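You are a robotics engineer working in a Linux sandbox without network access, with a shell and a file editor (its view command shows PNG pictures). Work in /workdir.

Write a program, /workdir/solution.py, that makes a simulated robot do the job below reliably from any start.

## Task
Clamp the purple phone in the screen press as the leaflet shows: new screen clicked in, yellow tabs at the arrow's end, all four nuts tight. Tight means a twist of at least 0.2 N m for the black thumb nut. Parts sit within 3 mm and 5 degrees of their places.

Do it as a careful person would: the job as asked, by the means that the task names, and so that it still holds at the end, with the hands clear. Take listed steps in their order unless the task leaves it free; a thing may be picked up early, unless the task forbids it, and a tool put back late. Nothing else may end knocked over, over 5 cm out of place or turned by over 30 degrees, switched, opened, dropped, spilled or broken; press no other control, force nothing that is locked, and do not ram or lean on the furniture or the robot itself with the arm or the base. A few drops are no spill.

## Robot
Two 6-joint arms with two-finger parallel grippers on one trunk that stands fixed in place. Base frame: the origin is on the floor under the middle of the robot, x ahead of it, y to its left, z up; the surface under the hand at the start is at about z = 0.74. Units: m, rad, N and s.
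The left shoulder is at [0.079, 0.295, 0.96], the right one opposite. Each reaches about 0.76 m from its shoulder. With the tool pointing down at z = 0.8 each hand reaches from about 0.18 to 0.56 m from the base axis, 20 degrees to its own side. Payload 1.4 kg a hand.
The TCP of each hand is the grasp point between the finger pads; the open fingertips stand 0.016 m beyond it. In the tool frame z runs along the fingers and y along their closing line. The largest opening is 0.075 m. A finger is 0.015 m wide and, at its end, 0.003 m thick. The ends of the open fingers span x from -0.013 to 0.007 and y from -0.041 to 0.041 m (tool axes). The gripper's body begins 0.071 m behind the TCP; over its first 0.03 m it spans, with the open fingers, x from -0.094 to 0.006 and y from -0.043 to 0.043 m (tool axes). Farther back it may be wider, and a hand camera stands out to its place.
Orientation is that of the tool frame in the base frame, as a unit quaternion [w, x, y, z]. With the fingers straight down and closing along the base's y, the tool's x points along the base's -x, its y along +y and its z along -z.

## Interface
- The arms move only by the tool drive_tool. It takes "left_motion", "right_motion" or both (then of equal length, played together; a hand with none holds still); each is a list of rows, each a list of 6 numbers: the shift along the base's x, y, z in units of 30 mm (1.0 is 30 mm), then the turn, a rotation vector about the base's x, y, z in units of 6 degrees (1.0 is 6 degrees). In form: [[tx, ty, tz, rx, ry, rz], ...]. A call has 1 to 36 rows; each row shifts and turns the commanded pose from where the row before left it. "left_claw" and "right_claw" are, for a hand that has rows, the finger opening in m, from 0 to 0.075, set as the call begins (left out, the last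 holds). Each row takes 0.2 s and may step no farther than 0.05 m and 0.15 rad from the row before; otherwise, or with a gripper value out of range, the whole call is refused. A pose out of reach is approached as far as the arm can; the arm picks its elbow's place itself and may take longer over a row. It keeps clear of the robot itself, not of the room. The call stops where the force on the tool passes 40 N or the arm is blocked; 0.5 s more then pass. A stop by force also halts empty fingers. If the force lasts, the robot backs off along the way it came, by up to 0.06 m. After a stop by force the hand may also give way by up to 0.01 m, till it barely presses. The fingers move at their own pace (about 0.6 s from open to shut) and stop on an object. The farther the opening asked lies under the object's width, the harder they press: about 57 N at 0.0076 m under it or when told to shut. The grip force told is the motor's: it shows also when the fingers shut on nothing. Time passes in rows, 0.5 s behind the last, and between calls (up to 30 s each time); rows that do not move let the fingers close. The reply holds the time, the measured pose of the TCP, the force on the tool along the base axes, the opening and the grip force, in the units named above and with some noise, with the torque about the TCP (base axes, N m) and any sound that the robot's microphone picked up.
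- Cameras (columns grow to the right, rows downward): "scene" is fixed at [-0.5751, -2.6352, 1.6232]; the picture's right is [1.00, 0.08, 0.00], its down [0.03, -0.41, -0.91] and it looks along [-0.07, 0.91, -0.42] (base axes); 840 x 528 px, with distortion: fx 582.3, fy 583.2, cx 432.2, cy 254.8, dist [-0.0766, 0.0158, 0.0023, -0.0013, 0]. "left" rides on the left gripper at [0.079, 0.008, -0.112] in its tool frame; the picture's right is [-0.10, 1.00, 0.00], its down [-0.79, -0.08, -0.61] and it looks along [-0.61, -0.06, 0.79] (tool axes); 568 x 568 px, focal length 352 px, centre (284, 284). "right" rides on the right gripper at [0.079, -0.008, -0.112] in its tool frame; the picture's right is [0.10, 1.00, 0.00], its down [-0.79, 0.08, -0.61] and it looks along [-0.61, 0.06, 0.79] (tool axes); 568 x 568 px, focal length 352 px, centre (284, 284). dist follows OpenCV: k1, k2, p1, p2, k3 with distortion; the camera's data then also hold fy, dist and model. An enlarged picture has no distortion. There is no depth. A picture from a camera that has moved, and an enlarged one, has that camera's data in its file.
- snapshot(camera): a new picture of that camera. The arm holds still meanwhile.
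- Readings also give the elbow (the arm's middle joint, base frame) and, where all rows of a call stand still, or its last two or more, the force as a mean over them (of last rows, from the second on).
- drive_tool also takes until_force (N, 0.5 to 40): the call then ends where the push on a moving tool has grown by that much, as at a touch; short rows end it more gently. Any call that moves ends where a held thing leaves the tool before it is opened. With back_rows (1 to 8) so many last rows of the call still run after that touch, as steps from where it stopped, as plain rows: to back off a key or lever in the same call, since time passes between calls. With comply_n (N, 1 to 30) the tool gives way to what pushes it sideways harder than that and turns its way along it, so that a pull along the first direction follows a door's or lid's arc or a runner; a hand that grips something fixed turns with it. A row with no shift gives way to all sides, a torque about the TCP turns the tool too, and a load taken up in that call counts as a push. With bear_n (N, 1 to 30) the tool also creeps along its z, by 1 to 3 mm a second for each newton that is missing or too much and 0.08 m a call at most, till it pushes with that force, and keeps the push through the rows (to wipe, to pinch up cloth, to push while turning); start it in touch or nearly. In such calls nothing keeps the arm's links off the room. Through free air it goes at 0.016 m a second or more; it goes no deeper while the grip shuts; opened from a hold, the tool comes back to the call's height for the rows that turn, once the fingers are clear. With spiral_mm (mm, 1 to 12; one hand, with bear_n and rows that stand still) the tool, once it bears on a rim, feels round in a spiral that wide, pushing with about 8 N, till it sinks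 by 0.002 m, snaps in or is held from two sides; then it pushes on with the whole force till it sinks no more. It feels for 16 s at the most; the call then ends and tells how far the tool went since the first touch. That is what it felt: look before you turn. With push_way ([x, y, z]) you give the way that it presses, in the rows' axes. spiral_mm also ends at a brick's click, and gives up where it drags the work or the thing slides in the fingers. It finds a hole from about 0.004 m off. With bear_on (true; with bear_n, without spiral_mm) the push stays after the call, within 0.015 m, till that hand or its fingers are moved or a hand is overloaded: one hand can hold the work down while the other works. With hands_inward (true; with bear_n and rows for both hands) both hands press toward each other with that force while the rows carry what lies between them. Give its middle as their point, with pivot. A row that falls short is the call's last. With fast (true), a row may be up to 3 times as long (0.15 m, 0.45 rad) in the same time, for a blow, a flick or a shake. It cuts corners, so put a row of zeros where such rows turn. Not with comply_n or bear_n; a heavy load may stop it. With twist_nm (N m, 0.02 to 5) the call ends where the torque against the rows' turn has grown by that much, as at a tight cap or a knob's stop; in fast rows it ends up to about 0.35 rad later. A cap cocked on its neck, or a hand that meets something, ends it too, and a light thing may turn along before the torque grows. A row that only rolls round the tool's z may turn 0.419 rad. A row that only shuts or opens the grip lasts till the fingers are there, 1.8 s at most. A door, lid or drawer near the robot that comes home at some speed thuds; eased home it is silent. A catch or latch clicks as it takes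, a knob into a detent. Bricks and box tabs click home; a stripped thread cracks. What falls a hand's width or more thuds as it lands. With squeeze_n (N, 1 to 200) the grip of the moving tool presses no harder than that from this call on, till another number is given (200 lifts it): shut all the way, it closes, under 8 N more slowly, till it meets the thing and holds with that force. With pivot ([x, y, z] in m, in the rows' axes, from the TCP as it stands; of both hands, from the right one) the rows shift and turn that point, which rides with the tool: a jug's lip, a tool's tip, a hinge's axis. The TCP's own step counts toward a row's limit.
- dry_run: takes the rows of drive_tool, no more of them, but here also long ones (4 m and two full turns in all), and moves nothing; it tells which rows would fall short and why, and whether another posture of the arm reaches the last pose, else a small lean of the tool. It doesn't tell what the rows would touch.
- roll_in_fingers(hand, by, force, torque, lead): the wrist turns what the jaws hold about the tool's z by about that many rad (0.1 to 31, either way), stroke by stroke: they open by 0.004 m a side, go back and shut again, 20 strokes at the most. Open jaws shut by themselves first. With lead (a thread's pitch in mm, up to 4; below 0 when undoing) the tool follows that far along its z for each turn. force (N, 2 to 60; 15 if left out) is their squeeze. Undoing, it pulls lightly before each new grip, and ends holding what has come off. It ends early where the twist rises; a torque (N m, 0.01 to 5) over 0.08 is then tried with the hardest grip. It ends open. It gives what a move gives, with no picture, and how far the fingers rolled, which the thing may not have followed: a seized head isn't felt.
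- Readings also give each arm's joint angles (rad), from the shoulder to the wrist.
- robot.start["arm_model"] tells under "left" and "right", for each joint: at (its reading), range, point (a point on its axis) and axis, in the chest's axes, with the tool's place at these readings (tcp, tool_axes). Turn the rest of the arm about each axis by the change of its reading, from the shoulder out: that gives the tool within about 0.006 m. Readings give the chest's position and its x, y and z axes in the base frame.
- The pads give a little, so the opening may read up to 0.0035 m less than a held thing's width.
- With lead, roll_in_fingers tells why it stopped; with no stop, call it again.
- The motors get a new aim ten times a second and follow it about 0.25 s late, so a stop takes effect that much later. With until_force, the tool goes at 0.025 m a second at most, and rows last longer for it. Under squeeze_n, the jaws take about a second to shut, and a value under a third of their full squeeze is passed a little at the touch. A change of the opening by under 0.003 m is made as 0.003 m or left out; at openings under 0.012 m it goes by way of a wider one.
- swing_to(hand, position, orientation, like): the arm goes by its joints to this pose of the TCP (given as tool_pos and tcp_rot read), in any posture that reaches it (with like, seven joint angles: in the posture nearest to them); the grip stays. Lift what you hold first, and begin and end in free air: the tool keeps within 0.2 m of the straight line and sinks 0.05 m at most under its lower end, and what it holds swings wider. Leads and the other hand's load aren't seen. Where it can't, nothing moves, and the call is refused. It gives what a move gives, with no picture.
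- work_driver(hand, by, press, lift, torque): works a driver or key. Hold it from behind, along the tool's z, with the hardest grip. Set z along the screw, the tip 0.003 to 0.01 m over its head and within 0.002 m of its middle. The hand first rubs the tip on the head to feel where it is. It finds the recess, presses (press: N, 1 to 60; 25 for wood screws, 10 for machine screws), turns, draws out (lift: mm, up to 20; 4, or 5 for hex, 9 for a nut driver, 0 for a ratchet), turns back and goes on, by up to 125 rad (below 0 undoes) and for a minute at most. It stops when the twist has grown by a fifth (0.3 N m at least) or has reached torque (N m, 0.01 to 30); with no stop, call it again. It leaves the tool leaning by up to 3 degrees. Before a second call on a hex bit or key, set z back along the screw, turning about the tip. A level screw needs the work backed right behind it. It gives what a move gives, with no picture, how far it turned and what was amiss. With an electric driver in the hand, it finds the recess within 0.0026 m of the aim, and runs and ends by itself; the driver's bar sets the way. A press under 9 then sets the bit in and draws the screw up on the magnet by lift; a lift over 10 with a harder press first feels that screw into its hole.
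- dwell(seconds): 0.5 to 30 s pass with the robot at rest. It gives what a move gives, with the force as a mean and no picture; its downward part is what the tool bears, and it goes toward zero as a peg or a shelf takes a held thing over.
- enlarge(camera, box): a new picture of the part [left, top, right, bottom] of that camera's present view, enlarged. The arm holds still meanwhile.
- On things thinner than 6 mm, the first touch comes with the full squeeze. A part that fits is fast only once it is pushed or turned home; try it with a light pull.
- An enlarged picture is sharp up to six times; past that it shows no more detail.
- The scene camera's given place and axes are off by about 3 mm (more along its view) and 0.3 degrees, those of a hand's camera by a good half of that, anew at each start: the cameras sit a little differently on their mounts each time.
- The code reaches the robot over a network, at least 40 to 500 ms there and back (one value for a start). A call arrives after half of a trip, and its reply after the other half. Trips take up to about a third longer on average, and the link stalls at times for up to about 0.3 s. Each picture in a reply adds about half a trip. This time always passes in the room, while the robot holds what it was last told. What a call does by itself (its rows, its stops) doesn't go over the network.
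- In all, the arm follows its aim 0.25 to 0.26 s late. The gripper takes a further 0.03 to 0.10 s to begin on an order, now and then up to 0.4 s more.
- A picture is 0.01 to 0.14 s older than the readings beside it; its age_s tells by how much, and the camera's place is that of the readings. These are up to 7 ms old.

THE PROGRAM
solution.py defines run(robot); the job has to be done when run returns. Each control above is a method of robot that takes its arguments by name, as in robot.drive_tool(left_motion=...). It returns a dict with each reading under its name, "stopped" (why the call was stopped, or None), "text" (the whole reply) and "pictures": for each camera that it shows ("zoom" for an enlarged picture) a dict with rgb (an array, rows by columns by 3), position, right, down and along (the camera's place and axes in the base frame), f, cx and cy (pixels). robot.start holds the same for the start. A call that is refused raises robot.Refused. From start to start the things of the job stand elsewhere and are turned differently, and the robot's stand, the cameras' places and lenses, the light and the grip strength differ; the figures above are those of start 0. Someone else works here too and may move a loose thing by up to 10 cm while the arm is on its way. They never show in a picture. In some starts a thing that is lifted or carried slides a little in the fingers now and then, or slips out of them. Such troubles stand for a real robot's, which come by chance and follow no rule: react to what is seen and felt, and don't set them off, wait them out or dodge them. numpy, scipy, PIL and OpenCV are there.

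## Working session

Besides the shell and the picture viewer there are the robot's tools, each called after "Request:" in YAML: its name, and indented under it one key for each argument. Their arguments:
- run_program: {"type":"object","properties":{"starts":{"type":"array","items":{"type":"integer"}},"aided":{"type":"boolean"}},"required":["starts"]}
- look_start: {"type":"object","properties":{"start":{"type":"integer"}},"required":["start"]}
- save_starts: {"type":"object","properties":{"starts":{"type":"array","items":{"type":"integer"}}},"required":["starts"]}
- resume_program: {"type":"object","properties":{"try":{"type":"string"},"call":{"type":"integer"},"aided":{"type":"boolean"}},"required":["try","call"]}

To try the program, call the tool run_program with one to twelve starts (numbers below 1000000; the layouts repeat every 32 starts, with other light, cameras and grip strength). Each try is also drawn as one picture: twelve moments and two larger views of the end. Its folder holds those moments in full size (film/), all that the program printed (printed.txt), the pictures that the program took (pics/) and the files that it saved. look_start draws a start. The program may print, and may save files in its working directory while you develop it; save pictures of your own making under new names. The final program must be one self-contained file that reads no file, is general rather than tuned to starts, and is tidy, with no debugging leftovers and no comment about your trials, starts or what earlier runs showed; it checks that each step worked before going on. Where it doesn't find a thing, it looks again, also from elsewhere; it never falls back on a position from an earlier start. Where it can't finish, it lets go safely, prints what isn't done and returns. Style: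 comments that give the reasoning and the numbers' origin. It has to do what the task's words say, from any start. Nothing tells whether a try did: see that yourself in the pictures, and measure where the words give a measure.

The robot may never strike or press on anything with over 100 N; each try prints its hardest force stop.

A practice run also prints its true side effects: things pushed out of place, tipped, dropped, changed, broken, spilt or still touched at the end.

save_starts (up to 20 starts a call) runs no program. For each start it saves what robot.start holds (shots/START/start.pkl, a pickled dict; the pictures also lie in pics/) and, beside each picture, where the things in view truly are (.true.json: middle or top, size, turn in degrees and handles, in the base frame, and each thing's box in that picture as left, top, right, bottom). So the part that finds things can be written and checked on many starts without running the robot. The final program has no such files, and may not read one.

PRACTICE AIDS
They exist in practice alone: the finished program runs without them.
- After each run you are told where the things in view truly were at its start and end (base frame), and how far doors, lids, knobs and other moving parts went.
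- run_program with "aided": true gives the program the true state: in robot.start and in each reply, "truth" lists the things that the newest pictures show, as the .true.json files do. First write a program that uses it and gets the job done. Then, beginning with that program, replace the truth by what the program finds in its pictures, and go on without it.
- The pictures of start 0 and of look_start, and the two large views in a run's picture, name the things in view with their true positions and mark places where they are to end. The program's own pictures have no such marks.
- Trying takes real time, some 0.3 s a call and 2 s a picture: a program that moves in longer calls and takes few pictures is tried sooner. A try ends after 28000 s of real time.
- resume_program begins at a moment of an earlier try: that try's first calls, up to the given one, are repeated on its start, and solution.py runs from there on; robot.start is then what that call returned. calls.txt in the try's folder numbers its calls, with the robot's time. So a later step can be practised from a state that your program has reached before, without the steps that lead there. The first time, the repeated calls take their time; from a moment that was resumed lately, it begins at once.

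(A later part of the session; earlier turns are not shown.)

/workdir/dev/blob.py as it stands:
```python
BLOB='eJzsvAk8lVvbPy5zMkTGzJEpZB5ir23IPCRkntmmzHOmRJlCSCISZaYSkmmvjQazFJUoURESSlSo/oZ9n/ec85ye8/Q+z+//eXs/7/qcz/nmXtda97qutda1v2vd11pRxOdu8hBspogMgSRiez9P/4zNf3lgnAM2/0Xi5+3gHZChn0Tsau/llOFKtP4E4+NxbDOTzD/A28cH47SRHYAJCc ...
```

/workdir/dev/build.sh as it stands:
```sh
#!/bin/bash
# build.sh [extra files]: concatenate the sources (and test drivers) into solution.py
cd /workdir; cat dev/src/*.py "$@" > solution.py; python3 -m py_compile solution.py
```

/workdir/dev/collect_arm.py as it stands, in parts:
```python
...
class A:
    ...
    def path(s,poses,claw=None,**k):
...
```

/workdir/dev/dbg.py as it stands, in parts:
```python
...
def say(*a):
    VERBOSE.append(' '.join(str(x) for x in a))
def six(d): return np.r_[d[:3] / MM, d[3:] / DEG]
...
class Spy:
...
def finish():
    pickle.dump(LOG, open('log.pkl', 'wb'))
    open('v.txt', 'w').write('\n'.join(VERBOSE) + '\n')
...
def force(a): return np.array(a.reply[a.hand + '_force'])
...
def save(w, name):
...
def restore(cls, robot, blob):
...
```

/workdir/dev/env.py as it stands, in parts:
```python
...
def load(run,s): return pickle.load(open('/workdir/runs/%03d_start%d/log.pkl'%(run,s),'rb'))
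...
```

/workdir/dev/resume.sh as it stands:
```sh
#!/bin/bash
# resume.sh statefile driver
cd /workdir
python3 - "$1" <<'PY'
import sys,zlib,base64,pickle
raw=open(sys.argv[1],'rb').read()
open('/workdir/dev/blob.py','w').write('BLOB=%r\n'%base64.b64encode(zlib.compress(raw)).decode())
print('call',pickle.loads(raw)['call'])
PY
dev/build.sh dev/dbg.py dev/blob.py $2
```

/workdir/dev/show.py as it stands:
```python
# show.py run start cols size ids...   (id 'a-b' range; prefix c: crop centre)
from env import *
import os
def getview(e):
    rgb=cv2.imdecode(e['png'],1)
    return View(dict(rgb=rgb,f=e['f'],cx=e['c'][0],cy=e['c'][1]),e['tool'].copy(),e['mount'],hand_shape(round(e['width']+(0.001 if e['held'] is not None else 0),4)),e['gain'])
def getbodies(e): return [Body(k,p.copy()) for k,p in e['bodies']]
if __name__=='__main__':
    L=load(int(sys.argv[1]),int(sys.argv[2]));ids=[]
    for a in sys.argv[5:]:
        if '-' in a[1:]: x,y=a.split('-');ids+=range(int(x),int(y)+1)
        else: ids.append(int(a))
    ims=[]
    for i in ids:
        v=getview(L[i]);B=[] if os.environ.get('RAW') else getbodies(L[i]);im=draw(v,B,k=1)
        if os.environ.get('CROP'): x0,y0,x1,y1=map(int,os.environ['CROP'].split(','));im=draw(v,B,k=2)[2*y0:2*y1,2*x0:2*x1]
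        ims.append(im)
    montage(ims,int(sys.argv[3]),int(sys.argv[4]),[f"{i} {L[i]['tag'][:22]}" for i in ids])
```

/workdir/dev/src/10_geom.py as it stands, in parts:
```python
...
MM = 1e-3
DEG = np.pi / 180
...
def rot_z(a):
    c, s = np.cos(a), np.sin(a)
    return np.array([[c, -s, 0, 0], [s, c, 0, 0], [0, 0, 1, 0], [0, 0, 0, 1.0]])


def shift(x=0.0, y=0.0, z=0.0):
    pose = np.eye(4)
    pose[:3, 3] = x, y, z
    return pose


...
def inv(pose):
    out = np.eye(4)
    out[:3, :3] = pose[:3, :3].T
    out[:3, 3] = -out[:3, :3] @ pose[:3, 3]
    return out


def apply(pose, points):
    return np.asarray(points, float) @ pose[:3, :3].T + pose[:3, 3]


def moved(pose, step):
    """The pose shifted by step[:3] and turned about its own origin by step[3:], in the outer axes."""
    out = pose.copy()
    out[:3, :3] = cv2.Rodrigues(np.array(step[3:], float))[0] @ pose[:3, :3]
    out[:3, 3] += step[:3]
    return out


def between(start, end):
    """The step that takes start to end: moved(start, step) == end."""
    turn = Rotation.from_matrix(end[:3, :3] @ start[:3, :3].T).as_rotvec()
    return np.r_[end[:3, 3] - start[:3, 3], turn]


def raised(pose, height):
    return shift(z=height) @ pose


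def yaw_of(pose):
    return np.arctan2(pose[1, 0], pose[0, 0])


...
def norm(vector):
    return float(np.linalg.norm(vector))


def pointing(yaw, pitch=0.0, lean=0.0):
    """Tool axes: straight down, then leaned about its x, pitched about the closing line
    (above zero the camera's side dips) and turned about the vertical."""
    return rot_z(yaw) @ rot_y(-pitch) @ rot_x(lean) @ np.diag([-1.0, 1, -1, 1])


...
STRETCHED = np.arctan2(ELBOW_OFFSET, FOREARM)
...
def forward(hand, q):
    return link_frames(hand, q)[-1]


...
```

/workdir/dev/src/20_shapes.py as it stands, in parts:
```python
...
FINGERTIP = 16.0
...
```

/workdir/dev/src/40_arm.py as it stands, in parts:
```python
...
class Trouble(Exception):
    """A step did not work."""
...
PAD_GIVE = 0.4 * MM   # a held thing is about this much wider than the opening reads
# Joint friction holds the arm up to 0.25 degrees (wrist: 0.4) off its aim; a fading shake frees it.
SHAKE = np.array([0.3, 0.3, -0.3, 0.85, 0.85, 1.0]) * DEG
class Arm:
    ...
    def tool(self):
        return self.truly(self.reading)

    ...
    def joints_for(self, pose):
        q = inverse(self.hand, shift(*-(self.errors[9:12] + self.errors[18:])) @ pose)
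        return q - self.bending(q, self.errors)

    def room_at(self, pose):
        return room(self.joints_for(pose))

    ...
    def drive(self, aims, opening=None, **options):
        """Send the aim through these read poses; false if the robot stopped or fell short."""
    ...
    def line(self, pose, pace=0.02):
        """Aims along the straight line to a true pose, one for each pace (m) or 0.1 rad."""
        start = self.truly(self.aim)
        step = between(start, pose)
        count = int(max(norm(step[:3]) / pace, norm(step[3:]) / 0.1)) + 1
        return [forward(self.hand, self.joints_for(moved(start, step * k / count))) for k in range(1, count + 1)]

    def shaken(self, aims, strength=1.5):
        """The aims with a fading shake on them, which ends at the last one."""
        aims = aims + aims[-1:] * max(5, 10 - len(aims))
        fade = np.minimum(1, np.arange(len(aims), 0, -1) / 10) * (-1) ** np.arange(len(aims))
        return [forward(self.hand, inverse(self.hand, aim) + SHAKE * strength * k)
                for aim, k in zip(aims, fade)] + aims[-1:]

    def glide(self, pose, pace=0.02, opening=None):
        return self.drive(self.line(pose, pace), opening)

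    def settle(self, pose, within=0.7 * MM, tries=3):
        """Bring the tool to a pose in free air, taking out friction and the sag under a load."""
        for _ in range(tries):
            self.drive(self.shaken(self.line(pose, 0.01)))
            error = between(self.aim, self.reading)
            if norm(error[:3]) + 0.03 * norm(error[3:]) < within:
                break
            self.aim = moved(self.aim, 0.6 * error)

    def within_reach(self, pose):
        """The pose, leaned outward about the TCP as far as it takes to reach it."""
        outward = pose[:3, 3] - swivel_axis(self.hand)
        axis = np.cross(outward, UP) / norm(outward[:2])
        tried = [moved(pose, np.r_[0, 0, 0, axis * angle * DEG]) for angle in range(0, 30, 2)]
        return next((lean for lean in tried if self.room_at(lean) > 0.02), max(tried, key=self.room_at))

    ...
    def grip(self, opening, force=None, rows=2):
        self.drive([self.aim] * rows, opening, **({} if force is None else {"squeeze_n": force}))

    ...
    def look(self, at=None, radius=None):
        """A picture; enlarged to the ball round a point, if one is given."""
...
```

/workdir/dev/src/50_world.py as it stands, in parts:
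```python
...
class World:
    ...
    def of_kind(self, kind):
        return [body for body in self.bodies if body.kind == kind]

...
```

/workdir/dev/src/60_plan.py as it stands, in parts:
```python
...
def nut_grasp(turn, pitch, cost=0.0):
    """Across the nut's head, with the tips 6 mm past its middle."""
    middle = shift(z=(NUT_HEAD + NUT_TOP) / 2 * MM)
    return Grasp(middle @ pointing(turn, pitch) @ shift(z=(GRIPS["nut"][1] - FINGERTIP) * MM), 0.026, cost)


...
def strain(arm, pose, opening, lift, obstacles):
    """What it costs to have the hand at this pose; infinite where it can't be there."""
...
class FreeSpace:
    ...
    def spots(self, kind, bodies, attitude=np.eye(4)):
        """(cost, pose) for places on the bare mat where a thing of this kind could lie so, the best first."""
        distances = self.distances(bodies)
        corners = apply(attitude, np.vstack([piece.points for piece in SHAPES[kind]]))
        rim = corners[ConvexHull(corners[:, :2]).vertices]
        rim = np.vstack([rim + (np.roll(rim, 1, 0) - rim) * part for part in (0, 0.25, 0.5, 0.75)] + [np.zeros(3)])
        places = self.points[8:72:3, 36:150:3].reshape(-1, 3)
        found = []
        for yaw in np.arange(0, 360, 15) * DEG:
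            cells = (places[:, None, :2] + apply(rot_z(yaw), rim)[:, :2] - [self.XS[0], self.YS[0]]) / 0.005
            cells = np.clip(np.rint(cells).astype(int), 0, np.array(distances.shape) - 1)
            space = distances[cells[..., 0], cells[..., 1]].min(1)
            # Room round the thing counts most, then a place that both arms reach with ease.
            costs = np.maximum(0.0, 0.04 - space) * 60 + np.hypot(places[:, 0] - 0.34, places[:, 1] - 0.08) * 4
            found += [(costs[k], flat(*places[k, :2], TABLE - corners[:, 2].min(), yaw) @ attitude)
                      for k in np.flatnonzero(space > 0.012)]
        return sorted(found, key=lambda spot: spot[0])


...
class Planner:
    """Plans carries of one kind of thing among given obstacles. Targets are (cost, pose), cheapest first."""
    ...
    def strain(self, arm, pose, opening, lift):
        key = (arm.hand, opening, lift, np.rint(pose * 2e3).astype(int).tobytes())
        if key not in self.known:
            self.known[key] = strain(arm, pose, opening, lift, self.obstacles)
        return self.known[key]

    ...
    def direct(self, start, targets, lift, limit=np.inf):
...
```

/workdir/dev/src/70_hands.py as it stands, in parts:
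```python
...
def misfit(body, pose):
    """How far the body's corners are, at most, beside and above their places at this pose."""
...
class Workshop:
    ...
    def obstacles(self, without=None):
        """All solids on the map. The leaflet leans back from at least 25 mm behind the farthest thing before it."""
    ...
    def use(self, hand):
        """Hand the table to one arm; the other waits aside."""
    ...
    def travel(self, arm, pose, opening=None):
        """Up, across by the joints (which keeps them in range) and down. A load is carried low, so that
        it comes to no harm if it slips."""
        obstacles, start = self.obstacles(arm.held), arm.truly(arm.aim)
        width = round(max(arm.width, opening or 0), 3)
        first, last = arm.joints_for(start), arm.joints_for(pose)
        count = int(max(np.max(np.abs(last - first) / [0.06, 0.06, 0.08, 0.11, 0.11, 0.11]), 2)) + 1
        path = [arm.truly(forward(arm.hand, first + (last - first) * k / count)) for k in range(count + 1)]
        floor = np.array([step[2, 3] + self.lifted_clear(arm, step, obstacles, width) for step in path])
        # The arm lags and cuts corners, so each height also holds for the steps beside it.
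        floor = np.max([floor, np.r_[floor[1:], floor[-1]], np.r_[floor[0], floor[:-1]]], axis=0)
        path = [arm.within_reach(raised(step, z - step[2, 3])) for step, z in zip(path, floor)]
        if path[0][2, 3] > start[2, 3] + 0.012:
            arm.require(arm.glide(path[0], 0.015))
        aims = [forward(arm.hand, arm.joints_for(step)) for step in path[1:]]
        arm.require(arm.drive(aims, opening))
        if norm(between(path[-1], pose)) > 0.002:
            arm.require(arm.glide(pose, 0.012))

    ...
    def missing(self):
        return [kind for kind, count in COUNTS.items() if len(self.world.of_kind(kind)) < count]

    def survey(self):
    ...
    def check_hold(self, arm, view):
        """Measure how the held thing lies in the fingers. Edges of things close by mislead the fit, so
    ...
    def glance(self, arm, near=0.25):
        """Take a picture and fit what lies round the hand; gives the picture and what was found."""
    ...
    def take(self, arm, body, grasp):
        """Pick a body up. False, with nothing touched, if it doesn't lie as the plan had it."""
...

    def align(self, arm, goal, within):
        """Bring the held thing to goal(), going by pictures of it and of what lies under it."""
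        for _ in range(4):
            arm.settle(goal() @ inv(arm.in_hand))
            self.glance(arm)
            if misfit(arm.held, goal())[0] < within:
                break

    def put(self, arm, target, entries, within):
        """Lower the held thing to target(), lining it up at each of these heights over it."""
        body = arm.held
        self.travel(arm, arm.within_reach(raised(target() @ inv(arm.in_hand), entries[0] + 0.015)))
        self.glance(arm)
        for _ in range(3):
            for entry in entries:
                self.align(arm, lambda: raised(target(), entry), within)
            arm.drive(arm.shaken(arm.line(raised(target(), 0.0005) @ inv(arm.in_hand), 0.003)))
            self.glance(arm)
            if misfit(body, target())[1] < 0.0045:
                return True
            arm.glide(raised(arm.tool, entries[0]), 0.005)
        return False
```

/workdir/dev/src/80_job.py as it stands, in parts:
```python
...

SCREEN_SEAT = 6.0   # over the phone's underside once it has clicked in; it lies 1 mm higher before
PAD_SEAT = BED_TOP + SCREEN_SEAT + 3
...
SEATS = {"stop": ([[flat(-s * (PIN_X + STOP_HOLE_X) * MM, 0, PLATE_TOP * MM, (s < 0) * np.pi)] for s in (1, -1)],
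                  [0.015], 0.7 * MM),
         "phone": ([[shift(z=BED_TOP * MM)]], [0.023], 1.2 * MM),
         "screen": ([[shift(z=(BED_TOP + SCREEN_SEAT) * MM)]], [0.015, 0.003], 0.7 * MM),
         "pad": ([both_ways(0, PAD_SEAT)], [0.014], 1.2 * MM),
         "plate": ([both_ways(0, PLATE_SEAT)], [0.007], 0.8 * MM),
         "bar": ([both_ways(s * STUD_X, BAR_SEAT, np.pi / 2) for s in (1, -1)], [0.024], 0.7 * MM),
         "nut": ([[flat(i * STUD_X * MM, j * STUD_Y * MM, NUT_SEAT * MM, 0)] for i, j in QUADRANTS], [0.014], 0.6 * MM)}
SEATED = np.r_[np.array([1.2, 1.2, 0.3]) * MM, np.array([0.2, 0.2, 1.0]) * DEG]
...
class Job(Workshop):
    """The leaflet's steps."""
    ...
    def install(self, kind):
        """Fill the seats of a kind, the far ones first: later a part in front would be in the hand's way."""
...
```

View /workdir/dev/v.png

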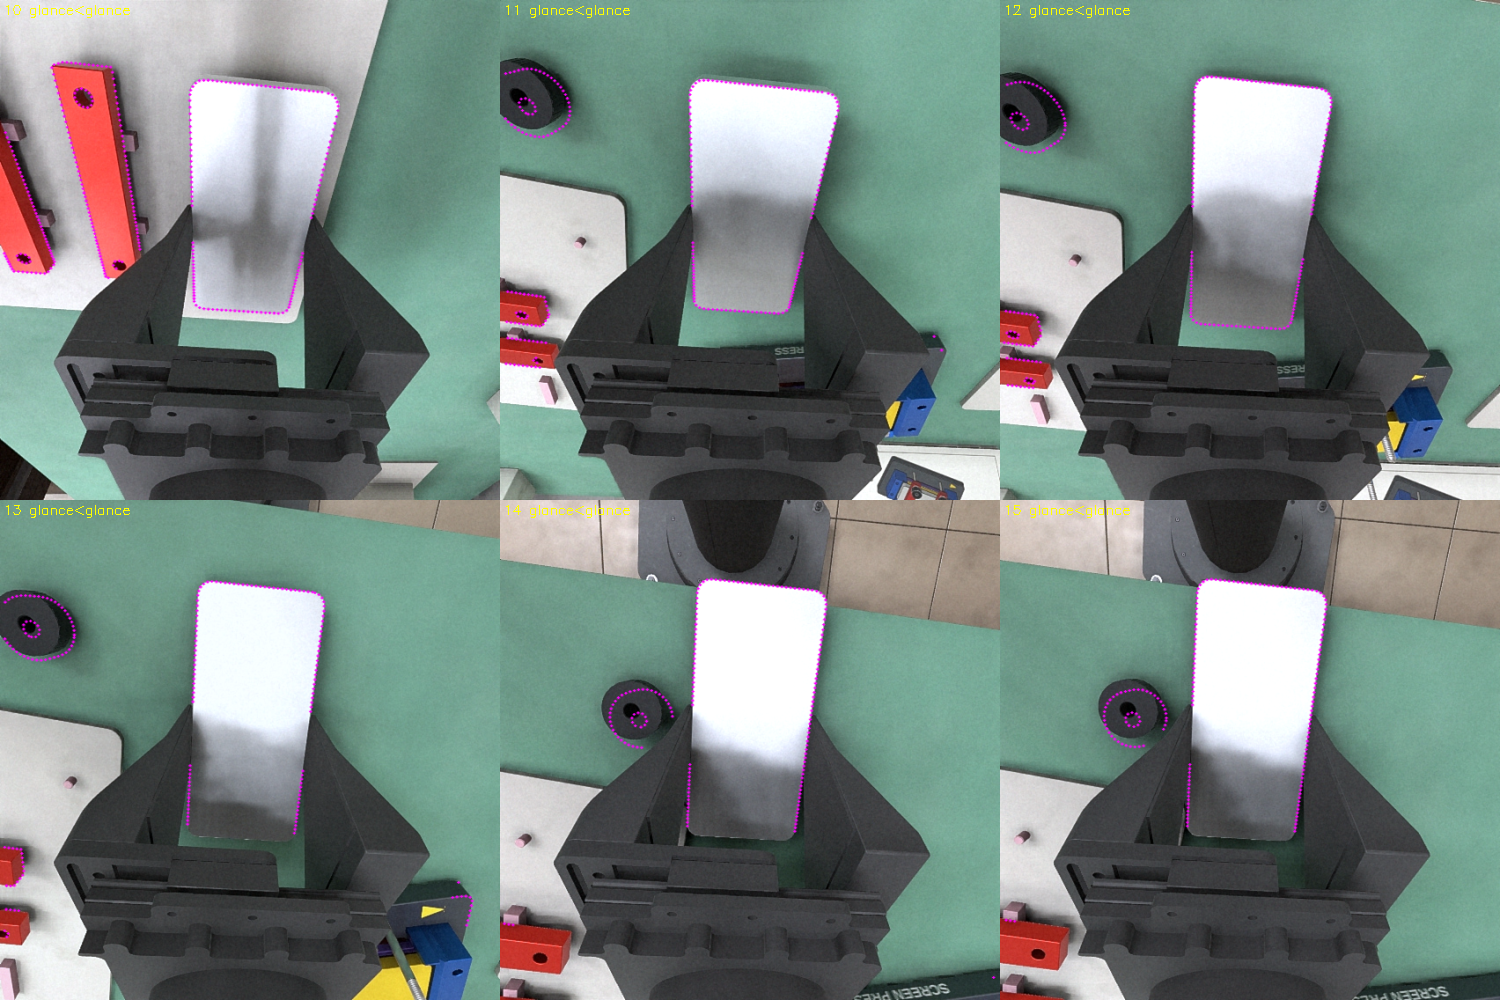

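```bash
cd /workdir/dev; python3 - <<'E'
s=open('src/60_plan.py').read()
old=s[s.index("        rim = corners[ConvexHull"):s.index("        places = self.points[8")]
new='''        rim = corners[ConvexHull(corners[:, :2]).vertices]
        rim = np.vstack([rim + (np.roll(rim, 1, 0) - rim) * part for part in (0, 0.25, 0.5, 0.75)])
        footprint = np.unique(np.vstack([rim * part for part in (0, 0.33, 0.66, 1)]).round(3), axis=0)
'''
s=s.replace(old,new).replace('apply(rot_z(yaw), rim)','apply(rot_z(yaw), footprint)')
open('src/60_plan.py','w').write(s)
s=open('src/40_arm.py').read()
s=s.replace('''    def room_at(self, pose):''','''    def aim_for(self, pose):
        """The reading that goes with a true pose; beyond reach, with the nearest pose on the stretched arm."""
        q = self.joints_for(pose)
        return forward(self.hand, q + max(0.0, STRETCHED + 0.1 - q[2]) * np.array([0, -0.49, 1, -0.51, 0, 0]))

    def room_at(self, pose):''')
s=s.replace("[forward(self.hand, self.joints_for(moved(start, step * k / count))) for k in range(1, count + 1)]","[self.aim_for(moved(start, step * k / count)) for k in range(1, count + 1)]")
old=s[s.index('    def settle('):s.index('    def within_reach')]
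new='''    def settle(self, pose, within=0.7 * MM, tries=3):
        """Bring the tool to a pose in free air, taking out friction and the sag under a load.
        False if something holds it up."""
        for _ in range(tries):
            self.drive(self.shaken(self.line(pose, 0.01)))
            error = between(self.aim, self.reading)
            if self.reply["stopped"] or self.reply[self.hand + "_force"][2] > TOUCH:
                return False
            if norm(error[:3]) + 0.03 * norm(error[3:]) < within:
                break
            self.aim = moved(self.aim, 0.6 * error)
        return True

'''
s=s.replace(old,new)
s=s.replace("# Joint friction holds","TOUCH = 8.0           # N; after a shake, friction alone shows as up to 4 N upward\n# Joint friction holds")
open('src/40_arm.py','w').write(s)
s=open('src/70_hands.py').read()
s=s.replace("aims = [forward(arm.hand, arm.joints_for(step)) for step in path[1:]]","aims = [arm.aim_for(step) for step in path[1:]]")
old=s[s.index('    def align('):]
new='''    def align(self, arm, goal, within):
        """Bring the held thing to goal(), going by pictures of it and of what lies under it."""
        for _ in range(5):
            pose = goal() @ inv(arm.in_hand)
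            if arm.room_at(pose) < -0.01 or not arm.settle(pose):
                return False
            self.glance(arm)
            if misfit(arm.held, goal())[0] < within:
                return True
        return misfit(arm.held, goal())[0] < 2 * within

    def hover(self, arm, pose):
        self.travel(arm, arm.within_reach(raised(pose @ inv(arm.in_hand), 0.015)))
        self.glance(arm)

    def put(self, arm, target, entries, within):
        """Lower the held thing to target(), lining it up at each of these heights over it."""
        for _ in range(3):
            self.hover(arm, raised(target(), entries[0]))
            if all(self.align(arm, lambda: raised(target(), entry), within) for entry in entries):
                arm.drive(arm.shaken(arm.line(raised(target(), 0.0005) @ inv(arm.in_hand), 0.003)))
                self.glance(arm)
                if misfit(arm.held, target())[1] < 0.004:
                    return True
        return False
'''
s=s.replace(old,new)
open('src/70_hands.py','w').write(s)
s=open('src/80_job.py').read()
s=s.replace("SCREEN_SEAT = 6.0 ","SCREEN_SEAT = 5.5 ").replace("[0.014], 0.6 * MM)}","[0.0145], 0.6 * MM)}")
open('src/80_job.py','w').write(s)
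E
cat > d6.py <<'E'
def tail(a): 
    t=a.reply['text'].split('\n');return ' | '.join(l for l in t if not any(l.startswith(k) for k in('left_','right_','chest','time_s')))
def run(robot):
    w=restore(Job,Spy(robot),BLOB)
    try:
        base=w.base
        nut=min(w.world.of_kind('nut'),key=lambda b:norm(b.pose[:2,3]-[.295,-.012]))
        seat=min((p[0] for p in SEATS['nut'][0]),key=lambda p:(base.pose@p)[0,3])
        T=[(0,base.pose@seat@rot_z(a*DEG)) for a in range(0,360,15)]
        way=Planner([w.arms['left']],'nut',w.obstacles(nut)).direct(nut.pose,T,.015)
        arm=w.use('left');w.take(arm,nut,way.grasp)
        arm.look(apply(nut.pose,[0,0,.01]),.03)
        seat=seat@rot_z(way.index*15*DEG)
        w.hover(arm,raised(base.pose@seat,.0145))
        say(w.align(arm,lambda:raised(base.pose@seat,.0145),.0005))
        arm.look(apply(nut.pose,[0,0,.005]),.03)
        save(w,'over')
        P=raised(base.pose@seat,.0145)@inv(arm.in_hand)
        arm.drive(arm.shaken(arm.line(raised(P,-.007),.002)));say(six(between(P,arm.tool)),force(arm),tail(arm))
        arm.look(apply(nut.pose,[0,0,.005]),.03)
        save(w,'on')
        for by in (3.14,6.28):
            arm.reply=w.robot.roll_in_fingers(hand='left',by=by,force=15,lead=1.0);say(six(between(P,arm.tool)),force(arm),arm.width,arm.reply['time_s'],tail(arm))
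            arm.look(apply(nut.pose,[0,0,.005]),.03)
    except Exception: traceback.print_exc()
    finish()
E
cd ..; dev/resume.sh runs/019_start0/bar.state dev/d6.py
```

```text
call 378
```

Request:
resume_program:
  try: "019_start0"
  call: 378

```text
start 0: the program ran to its end; ended at 867 s after 30 calls; force stops 1, the hardest at 50 N; side effects: press nut is still touched; picture: runs/020_start0/film.png
truly, at the start (base frame, m): screen press base middle [0.524, 0.173, 0.775], turned -76.0 degrees; purple phone middle [0.328, 0.431, 0.756], turned -87.0 degrees; yellow cushion pad middle [0.508, 0.441, 0.756], turned -87.0 degrees; pressure plate middle [0.558, -0.112, 0.757], turned -96.0 degrees; blue end stop middle [0.381, 0.167, 0.753], turned -36.0 degrees; red clamp bar middle [0.484, -0.105, 0.757], turned -96.0 degrees; blue end stop middle [0.292, 0.186, 0.753], turned 172.0 degrees; red clamp bar middle [0.429, -0.099, 0.757], turned -96.0 degrees; new black screen middle [0.418, 0.436, 0.753], turned -87.0 degrees; black thumb nut middle [0.363, 0.092, 0.748], turned 56.0 degrees; black thumb nut middle [0.295, -0.012, 0.748], turned -76.0 degrees; black thumb nut middle [0.366, -0.12, 0.753], turned -96.0 degrees; black thumb nut middle [0.278, -0.194, 0.748], turned 166.0 degrees; clamp rest middle [0.469, -0.103, 0.746], turned -96.0 degrees; phone rest middle [0.418, 0.436, 0.746], turned -87.0 degrees; leaflet middle [0.753, 0.231, 0.873], turned -89.0 degrees
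truly, at the end (base frame, m): screen press base middle [0.524, 0.173, 0.775], turned -76.0 degrees; purple phone middle [0.524, 0.174, 0.766], turned -76.0 degrees; yellow cushion pad middle [0.524, 0.173, 0.775], turned 104.0 degrees; pressure plate middle [0.306, 0.052, 0.745], turned 1.0 degrees; blue end stop middle [0.508, 0.24, 0.769], turned 103.0 degrees; red clamp bar middle [0.533, 0.138, 0.784], turned 14.0 degrees; blue end stop middle [0.54, 0.106, 0.769], turned -76.0 degrees; red clamp bar middle [0.516, 0.209, 0.784], turned 14.0 degrees; black thumb nut middle [0.38, 0.131, 0.753], turned 180.0 degrees; black thumb nut middle [0.471, 0.197, 0.813], turned 177.0 degrees; black thumb nut middle [0.366, -0.125, 0.753], turned -95.0 degrees; black thumb nut middle [0.278, -0.194, 0.748], turned 166.0 degrees; phone rest middle [0.418, 0.436, 0.746], turned -87.0 degrees; leaflet middle [0.753, 0.231, 0.873], turned -89.0 degrees; clamp rest middle [0.468, -0.107, 0.746], turned -95.0 degrees; screw stand middle [0.538, -0.54, 0.746], turned -90.0 degrees
```

```bash
cd /workdir; grep -v "^  \[pic" runs/020_start0/v.txt | cut -c1-600; cat runs/020_start0/printed.txt | tail -5; cd dev; python3 - <<'E'
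from show import *
print([(i,e['tag'][:10]) for i,e in enumerate(load(20,0))])
E
```

```text
plan nut left 0.0 yaw -0 pitch -0 lean 0 tip [0.  0.  5.9] to [479.7 189.9 798.9]
   tool [0. 0. 0. 0. 0. 0.] 
  nut True [296.5 -14.7 742.8] 1 0.98
  settle left [-0.9  0.8 -0.7  0.2 -0.  -0.2] F [-1.2  1.6 -0.2]
   tool [0. 0. 0. 0. 0. 0.] 
  nut True [296.1 -15.9 743.3] 0 0.93
  settle left [-0.5  0.4 -0.3  0.1  0.1  0.2] F [-1.4  0.2 -1.2]
  grip left 0.0 -> 0.0247 20.5 F [-0.8 -0.3 -0.4]
   tool [0. 0. 0. 0. 0. 0.]  held 1.00 [ 0.  -0.   1.  -0.1  0.4  0. ]
take nut True
   tool [ 0.6  0.3  0.7  0.1 -0.1 -0. ] stop:0.77 base:0.74 held 1.00 [ 0.1 -0.   2.  -0.1 -0.  -0. ]
  settle left [-0.2 -0.1 -0.4 -0.1  0.1 -0. ] F [ 1.7 -1.   1.4]
   tool [ 0.2  0.4  0.3  0.  -0.   0. ] stop:0.69 base:0.73 held 1.00 [-0. -0. -0. -0. -0. -0.]
   misfit nut [ 0.4 -0.1] [ 0.1  0.4 -0.1 -0.1  0.   0. ]
True
== saved over at call 402
[-0.6  0.1 -7.4  0.1  0.1  0. ] [ 6.4 -1.   1. ] left joints allow a turn about the tool's z of: [0.873, -3.142] | stops so far: 1, the hardest at 50 N
== saved on at call 404
  call 405 roll_in_fingers stopped the arm has no room for the strokes []
[ -2.4  -2.6  -7.4  -0.1  -0.4 -58.7] [ 5.2 -2.3  1.1] 0.0247 842.6 stops so far: 1, the hardest at 50 N | fingers rolled: 0.576 | strokes: 4 | stopped: the arm has no room for the strokes
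  call 407 roll_in_fingers stopped the arm has no room for the strokes []
[ -6.7  -6.5  -6.    0.6  -0.1 -59.7] [ 4.1 -0.2  1.1] 0.0245 866.1 stops so far: 1, the hardest at 50 N | fingers rolled: 0.052 | strokes: 3 | stopped: the arm has no room for the strokes
[(0, 'glance<gla'), (1, 'sight_nut<'), (2, 'glance<gla'), (3, 'sight_nut<'), (4, 'glance<gla'), (5, 'run<<modul'), (6, 'glance<gla'), (7, 'glance<gla'), (8, 'run<<modul'), (9, 'run<<modul'), (10, 'run<<modul'), (11, 'run<<modul')]
```

```bash
cd /workdir/dev; python3 show.py 20 0 4 400 1 4 5 7 8 9 10 11
```

```text
(no output)
```

View /workdir/dev/v.png

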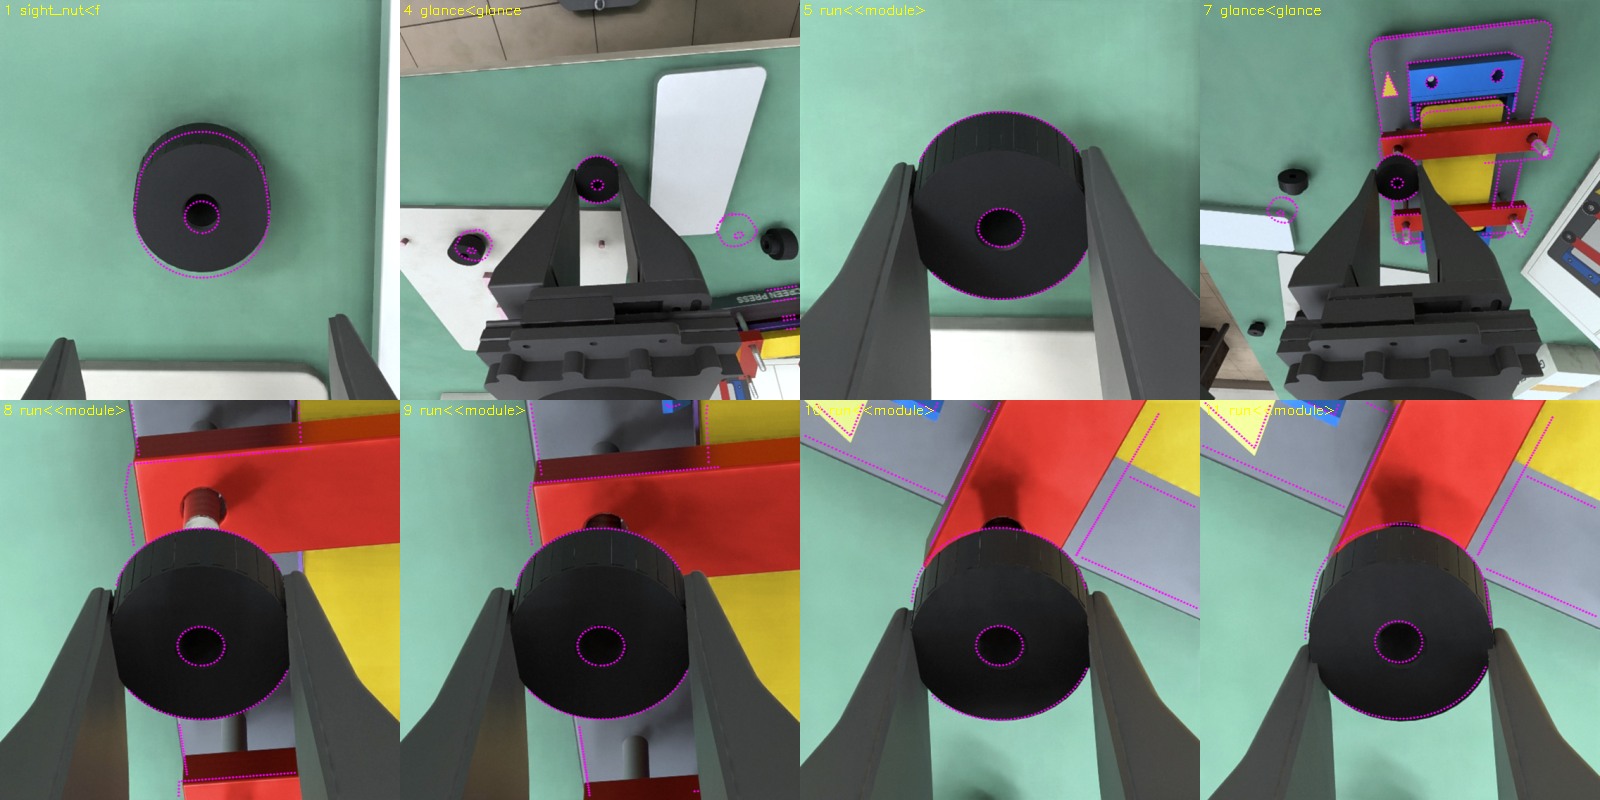

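```bash
cd /workdir/dev; cat >> src/80_job.py <<'E'

    def fingertip_on(self, point, without):
        """The easiest arm and pose for putting the shut fingertips on a point from above."""
        planner = self.planner(without)
        options = [(abs(pitch) / 15 + planner.strain(arm, pose, 0.0, 0.02), arm, pose)
                   for arm, yaw, pitch in product(self.arms.values(), range(0, 360, 15), range(-20, 51, 10))
                   for pose in [shift(*point) @ pointing(yaw * DEG, pitch * DEG) @ shift(z=-FINGERTIP * MM)]]
        cost, arm, pose = min(options, key=lambda option: option[0] - 0.5 * min(option[1].room_at(option[2]), 0.6))
        if not np.isfinite(cost):
            raise Trouble(f"the {without.kind} is out of reach")
        return self.use(arm.hand), pose

    def click_in(self):
        """Press on the middle of the screen, harder each time, till it is heard to snap in."""
        screen = self.world.of_kind("screen")[0]
        arm, pose = self.fingertip_on(apply(screen.pose, [0, 0, 0.006]), screen)
        on_screen = inv(screen.pose) @ pose
        self.travel(arm, arm.within_reach(raised(pose, 0.04)), 0.03)
        self.glance(arm)
        arm.grip(0.0, 10, rows=1)
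        arm.settle(raised(screen.pose @ on_screen, 0.002))
        heard = False
        for push in (20, 25, 30):
            arm.drive([arm.aim] * 12, bear_n=push, push_way=[0, 0, -1])
            heard = "snap" in arm.reply["text"]
            if heard:
                break
        arm.aim = arm.reading
        arm.glide(arm.within_reach(raised(arm.tool, 0.04)), 0.006)
        return heard
E
cat > d7.py <<'E'
def tail(a): 
    t=a.reply['text'].split('\n');return ' | '.join(l for l in t if not any(l.startswith(k) for k in('left_','right_','chest','time_s')))
def run(robot):
    w=Job(Spy(robot))
    try:
        w.survey();say(w.missing());save(w,'survey')
        for k in ('stop','phone','screen','pad','plate','bar'):
            w.install(k)
            if k=='screen': say('click',w.click_in())
            save(w,k)
    except Exception: traceback.print_exc()
    finish()
E
cd ..; dev/build.sh dev/dbg.py dev/d7.py
```

```text
(no output)
```

Request:
run_program:
  starts: [0,8]

```text
start 0: the program ran to its end; ended at 594 s after 290 calls; force stops 0; side effects: none; picture: runs/021_start0/film.png
truly, at the start (base frame, m): screen press base middle [0.524, 0.173, 0.775], turned -76.0 degrees; purple phone middle [0.328, 0.431, 0.756], turned -87.0 degrees; yellow cushion pad middle [0.508, 0.441, 0.756], turned -87.0 degrees; pressure plate middle [0.558, -0.112, 0.757], turned -96.0 degrees; blue end stop middle [0.381, 0.167, 0.753], turned -36.0 degrees; red clamp bar middle [0.484, -0.105, 0.757], turned -96.0 degrees; blue end stop middle [0.292, 0.186, 0.753], turned 172.0 degrees; red clamp bar middle [0.429, -0.099, 0.757], turned -96.0 degrees; new black screen middle [0.418, 0.436, 0.753], turned -87.0 degrees; black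 thumb nut middle [0.363, 0.092, 0.748], turned 56.0 degrees; black thumb nut middle [0.295, -0.012, 0.748], turned -76.0 degrees; black thumb nut middle [0.366, -0.12, 0.753], turned -96.0 degrees; black thumb nut middle [0.278, -0.194, 0.748], turned 166.0 degrees; clamp rest middle [0.469, -0.103, 0.746], turned -96.0 degrees; phone rest middle [0.418, 0.436, 0.746], turned -87.0 degrees; leaflet middle [0.753, 0.231, 0.873], turned -89.0 degrees
truly, at the end (base frame, m): screen press base middle [0.524, 0.173, 0.775], turned -76.0 degrees; purple phone middle [0.523, 0.174, 0.766], turned -76.0 degrees; yellow cushion pad middle [0.524, 0.173, 0.775], turned 104.0 degrees; pressure plate middle [0.524, 0.172, 0.783], turned -77.0 degrees; blue end stop middle [0.54, 0.106, 0.769], turned -76.0 degrees; red clamp bar middle [0.532, 0.138, 0.793], turned 13.0 degrees; blue end stop middle [0.508, 0.24, 0.769], turned 103.0 degrees; red clamp bar middle [0.516, 0.208, 0.793], turned 14.0 degrees; new black screen middle [0.523, 0.174, 0.769], turned -76.0 degrees; black thumb nut middle [0.363, 0.092, 0.748], turned 56.0 degrees; black thumb nut middle [0.295, -0.012, 0.748], turned -76.0 degrees; black thumb nut middle [0.366, -0.12, 0.753], turned -96.0 degrees; black thumb nut middle [0.278, -0.194, 0.748], turned 166.0 degrees; leaflet middle [0.753, 0.231, 0.873], turned -89.0 degrees; phone rest middle [0.418, 0.436, 0.746], turned -87.0 degrees; clamp rest middle [0.469, -0.103, 0.746], turned -96.0 degrees

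start 8: the program ran to its end; ended at 133 s after 71 calls; force stops 0; side effects: none; picture: runs/021_start8/film.png
truly, at the start (base frame, m): screen press base middle [0.412, 0.246, 0.775], turned -167.0 degrees; purple phone middle [0.316, 0.505, 0.756], turned -84.0 degrees; yellow cushion pad middle [0.495, 0.524, 0.756], turned -84.0 degrees; pressure plate middle [0.509, 0.008, 0.757], turned -89.0 degrees; blue end stop middle [0.243, 0.321, 0.753], turned 92.0 degrees; red clamp bar middle [0.434, 0.007, 0.757], turned -89.0 degrees; blue end stop middle [0.242, 0.184, 0.753], turned -114.0 degrees; red clamp bar middle [0.379, 0.006, 0.757], turned -89.0 degrees; new black screen middle [0.406, 0.515, 0.753], turned -84.0 degrees; black thumb nut middle [0.232, 0.115, 0.748], turned 180.0 degrees; black thumb nut middle [0.267, 0.075, 0.753], turned 99.0 degrees; black thumb nut middle [0.365, -0.154, 0.748], turned 11.0 degrees; screw stand middle [0.488, -0.49, 0.746], turned -90.0 degrees; knurled thumb screw middle [0.408, -0.635, 0.783], turned -90.0 degrees; clamp rest middle [0.419, 0.006, 0.746], turned -89.0 degrees; phone rest middle [0.406, 0.515, 0.746], turned -84.0 degrees
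truly, at the end (base frame, m): screen press base middle [0.412, 0.246, 0.775], turned -167.0 degrees; purple phone middle [0.316, 0.505, 0.756], turned -84.0 degrees; yellow cushion pad middle [0.495, 0.524, 0.756], turned -84.0 degrees; pressure plate middle [0.509, 0.008, 0.757], turned -89.0 degrees; blue end stop middle [0.304, 0.353, 0.753], turned 84.0 degrees; red clamp bar middle [0.434, 0.007, 0.757], turned -89.0 degrees; red clamp bar middle [0.379, 0.006, 0.757], turned -89.0 degrees; new black screen middle [0.406, 0.515, 0.753], turned -84.0 degrees; black thumb nut middle [0.365, -0.154, 0.748], turned 11.0 degrees; phone rest middle [0.406, 0.515, 0.746], turned -84.0 degrees; screw stand middle [0.488, -0.49, 0.746], turned -90.0 degrees; yellow rear shell middle [0.408, -0.69, 0.771], turned -90.0 degrees; rugged cellphone middle [0.408, -0.69, 0.766], turned -90.0 degrees; clamp rest middle [0.419, 0.006, 0.746], turned -89.0 degrees; knurled thumb screw middle [0.408, -0.745, 0.783], turned -90.0 degrees
Traceback (most recent call last):
  File "solution.py", line 1753, in run
    w.install(k)
    ~~~~~~~~~^^^
  File "solution.py", line 1616, in install
    if self.bring(body, poses):
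       ~~~~~~~~~~^^^^^^^^^^^^^
  File "solution.py", line 1605, in bring
    if not self.take(arm, body, way.grasp):
           ~~~~~~~~~^^^^^^^^^^^^^^^^^^^^^^
  File "solution.py", line 1699, in f
    r = orig(self, *a, **k)
  File "solution.py", line 1475, in take
    raise Lost(body)
<run_path>.Lost: lost sight of the stop
```

```bash
cd /workdir; grep -E "^(plan|sits|click|put|take|  call)" runs/021_start0/v.txt | cut -c1-150; cat > dev/d6.py <<'E'
def tail(a): 
    t=a.reply['text'].split('\n');return ' | '.join(l for l in t if not any(l.startswith(k) for k in('left_','right_','chest','time_s','left joints')))
def tq(a): return np.array(a.reply[a.hand+'_ft_torque'])
def arc(arm,axis,start,angle,dz=0.):
    n=int(abs(angle)/.13)+1
    return [arm.aim_for(axis@shift(z=dz*k/n)@rot_z(angle*k/n)@inv(axis)@start) for k in range(1,n+1)]
def run(robot):
    w=restore(Job,Spy(robot),BLOB)
    try:
        base=w.base
        nut=min(w.world.of_kind('nut'),key=lambda b:norm(b.pose[:2,3]-[.295,-.012]))
        seat=min((p[0] for p in SEATS['nut'][0]),key=lambda p:(base.pose@p)[0,3])
        arm=w.use('left');g=nut_grasp(0,0);obs=w.obstacles(nut)
        ok=[a for a in range(-180,180,5) if strain(arm,base.pose@seat@rot_z(a*DEG)@g.pose,.036,.015,obs)<2];say(ok)
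        yaws=[]
        for a in range(-180,360,5):
            if (a+180)%360-180 in ok: yaws.append(a)
            elif len(yaws)<20: yaws=[]
            else: break
        hi,lo=max(yaws)*DEG,min(yaws)*DEG;lo=max(lo,hi-np.pi);say(hi/DEG,lo/DEG)
        way=Planner([arm],'nut',obs).direct(nut.pose,[(0,base.pose@seat@rot_z(a*DEG)) for a in range(0,360,15)],.015)
        w.take(arm,nut,way.grasp)
        arm.in_hand=arm.in_hand@rot_z(yaw_of(inv(arm.in_hand))-np.pi);say(six(between(g.pose,inv(arm.in_hand))))
        goal=lambda:raised(base.pose@seat@rot_z(hi),.0145)
        w.hover(arm,goal());say(w.align(arm,goal,.0005));save(w,'over')
        P=goal()@inv(arm.in_hand)
        for d in (7,9,11,13):
            arm.drive(arm.shaken(arm.line(raised(P,-d*MM),.002)));say(d,six(between(P,arm.tool)),force(arm),tq(arm),tail(arm))
        def measure():
            v=arm.look(apply(nut.pose,[0,0,.01]),.03);arm.hold_seen=False;w.check_hold(arm,v)
            say('   nut',six(between(base.pose@seat,nut.pose))[:5],round(nut.support,2),'in hand',arm.in_hand[:3,3]/MM)
        measure();save(w,'on')
        z=(arm.tool@arm.in_hand)[2,3]-(base.pose@seat)[2,3]
        for k in range(8):
            axis=base.pose@seat;start=axis@shift(z=z-.001)@rot_z(hi)@g.pose
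            arm.drive(arc(arm,axis,start,lo-hi),twist_nm=.3);say(k,six(between(axis@rot_z(lo)@g.pose,arm.tool)),force(arm),tq(arm).round(2).tolist(),arm.reply['time_s'],tail(arm))
            measure();z=nut.pose[2,3]-axis[2,3]
            arm.grip(.036,rows=1)
            start=axis@shift(z=z)@rot_z(yaw_of(inv(axis)@arm.tool@inv(g.pose)))@g.pose
            arm.drive(arm.shaken(arc(arm,axis,start,(hi-yaw_of(inv(axis)@start@inv(g.pose)))%(2*np.pi))))
            arm.grip(0,25,rows=1);arm.in_hand=inv(g.pose);measure()
        save(w,'turned')
    except Exception: traceback.print_exc()
    finish()
E
dev/resume.sh runs/021_start0/bar.state dev/d6.py
```

```text
plan stop left 1.3 yaw -90 pitch 20 lean 0 tip [-4.8  0.  12.7] to [545.5  94.7 756.1]
take stop True
put True
sits stop True 0.91
plan stop left 0.0 yaw 90 pitch -0 lean 0 tip [-4.8  0.  11. ] to [518.9 227.  756.2]
take stop True
put True
sits stop True 0.97
plan phone left 0.8 yaw -0 pitch 10 lean 0 tip [0.  0.  0.4] to [533.4 160.2 762.3]
take phone True
put True
sits phone True 0.87
plan screen left 0.6 yaw -0 pitch -0 lean 0 tip [-5.   0.  -0.7] to [533.4 160.9 771.8]
take screen True
put True
sits screen True 1.0
  call 164 drive_tool stopped None ['heard: snap']
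click True
plan pad left 0.5 yaw -0 pitch -0 lean 0 tip [-5.   0.   0.5] to [532.9 160.6 770.9]
take pad True
put True
sits pad True 0.95
plan plate X
plan plate right 3.5 yaw 180 pitch -10 lean 0 tip [0.  0.  2.4] to [ 295. -110.  740.]
take plate True
put True
plan plate left 0.3 yaw -0 pitch -0 lean 0 tip [0.  0.  1.5] to [533.  159.3 778.9]
take plate True
put True
sits plate True 0.99
plan bar left 3.1 yaw 180 pitch 40 lean 0 tip [0.  0.  4.7] to [540.5 124.5 788.8]
take bar True
put True
sits bar True 0.91
plan bar left 2.0 yaw 180 pitch 30 lean 0 tip [0. 0. 4.] to [525.5 195.4 788.7]
take bar True
put True
sits bar True 0.93
call 290
```

Request:
resume_program:
  try: "021_start0"
  call: 290

```text
start 0: the program ran to its end; ended at 815 s after 88 calls; force stops 0; side effects: press nut is still touched; picture: runs/022_start0/film.png
truly, at the start (base frame, m): screen press base middle [0.524, 0.173, 0.775], turned -76.0 degrees; purple phone middle [0.328, 0.431, 0.756], turned -87.0 degrees; yellow cushion pad middle [0.508, 0.441, 0.756], turned -87.0 degrees; pressure plate middle [0.558, -0.112, 0.757], turned -96.0 degrees; blue end stop middle [0.381, 0.167, 0.753], turned -36.0 degrees; red clamp bar middle [0.484, -0.105, 0.757], turned -96.0 degrees; blue end stop middle [0.292, 0.186, 0.753], turned 172.0 degrees; red clamp bar middle [0.429, -0.099, 0.757], turned -96.0 degrees; new black screen middle [0.418, 0.436, 0.753], turned -87.0 degrees; black thumb nut middle [0.363, 0.092, 0.748], turned 56.0 degrees; black thumb nut middle [0.295, -0.012, 0.748], turned -76.0 degrees; black thumb nut middle [0.366, -0.12, 0.753], turned -96.0 degrees; black thumb nut middle [0.278, -0.194, 0.748], turned 166.0 degrees; clamp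 rest middle [0.469, -0.103, 0.746], turned -96.0 degrees; phone rest middle [0.418, 0.436, 0.746], turned -87.0 degrees; leaflet middle [0.753, 0.231, 0.873], turned -89.0 degrees
truly, at the end (base frame, m): screen press base middle [0.524, 0.173, 0.775], turned -76.0 degrees; purple phone middle [0.523, 0.174, 0.766], turned -76.0 degrees; yellow cushion pad middle [0.524, 0.173, 0.775], turned 104.0 degrees; pressure plate middle [0.524, 0.172, 0.784], turned -77.0 degrees; blue end stop middle [0.54, 0.106, 0.769], turned -76.0 degrees; red clamp bar middle [0.532, 0.138, 0.794], turned 13.0 degrees; blue end stop middle [0.508, 0.24, 0.769], turned 103.0 degrees; red clamp bar middle [0.516, 0.208, 0.794], turned 13.0 degrees; new black screen middle [0.523, 0.174, 0.769], turned -76.0 degrees; black thumb nut middle [0.363, 0.092, 0.748], turned 56.0 degrees; black thumb nut middle [0.471, 0.197, 0.809], turned 35.0 degrees; black thumb nut middle [0.366, -0.12, 0.753], turned -96.0 degrees; black thumb nut middle [0.278, -0.194, 0.748], turned 166.0 degrees; phone rest middle [0.418, 0.436, 0.746], turned -87.0 degrees; leaflet middle [0.753, 0.231, 0.873], turned -89.0 degrees; clamp rest middle [0.469, -0.103, 0.746], turned -96.0 degrees
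```

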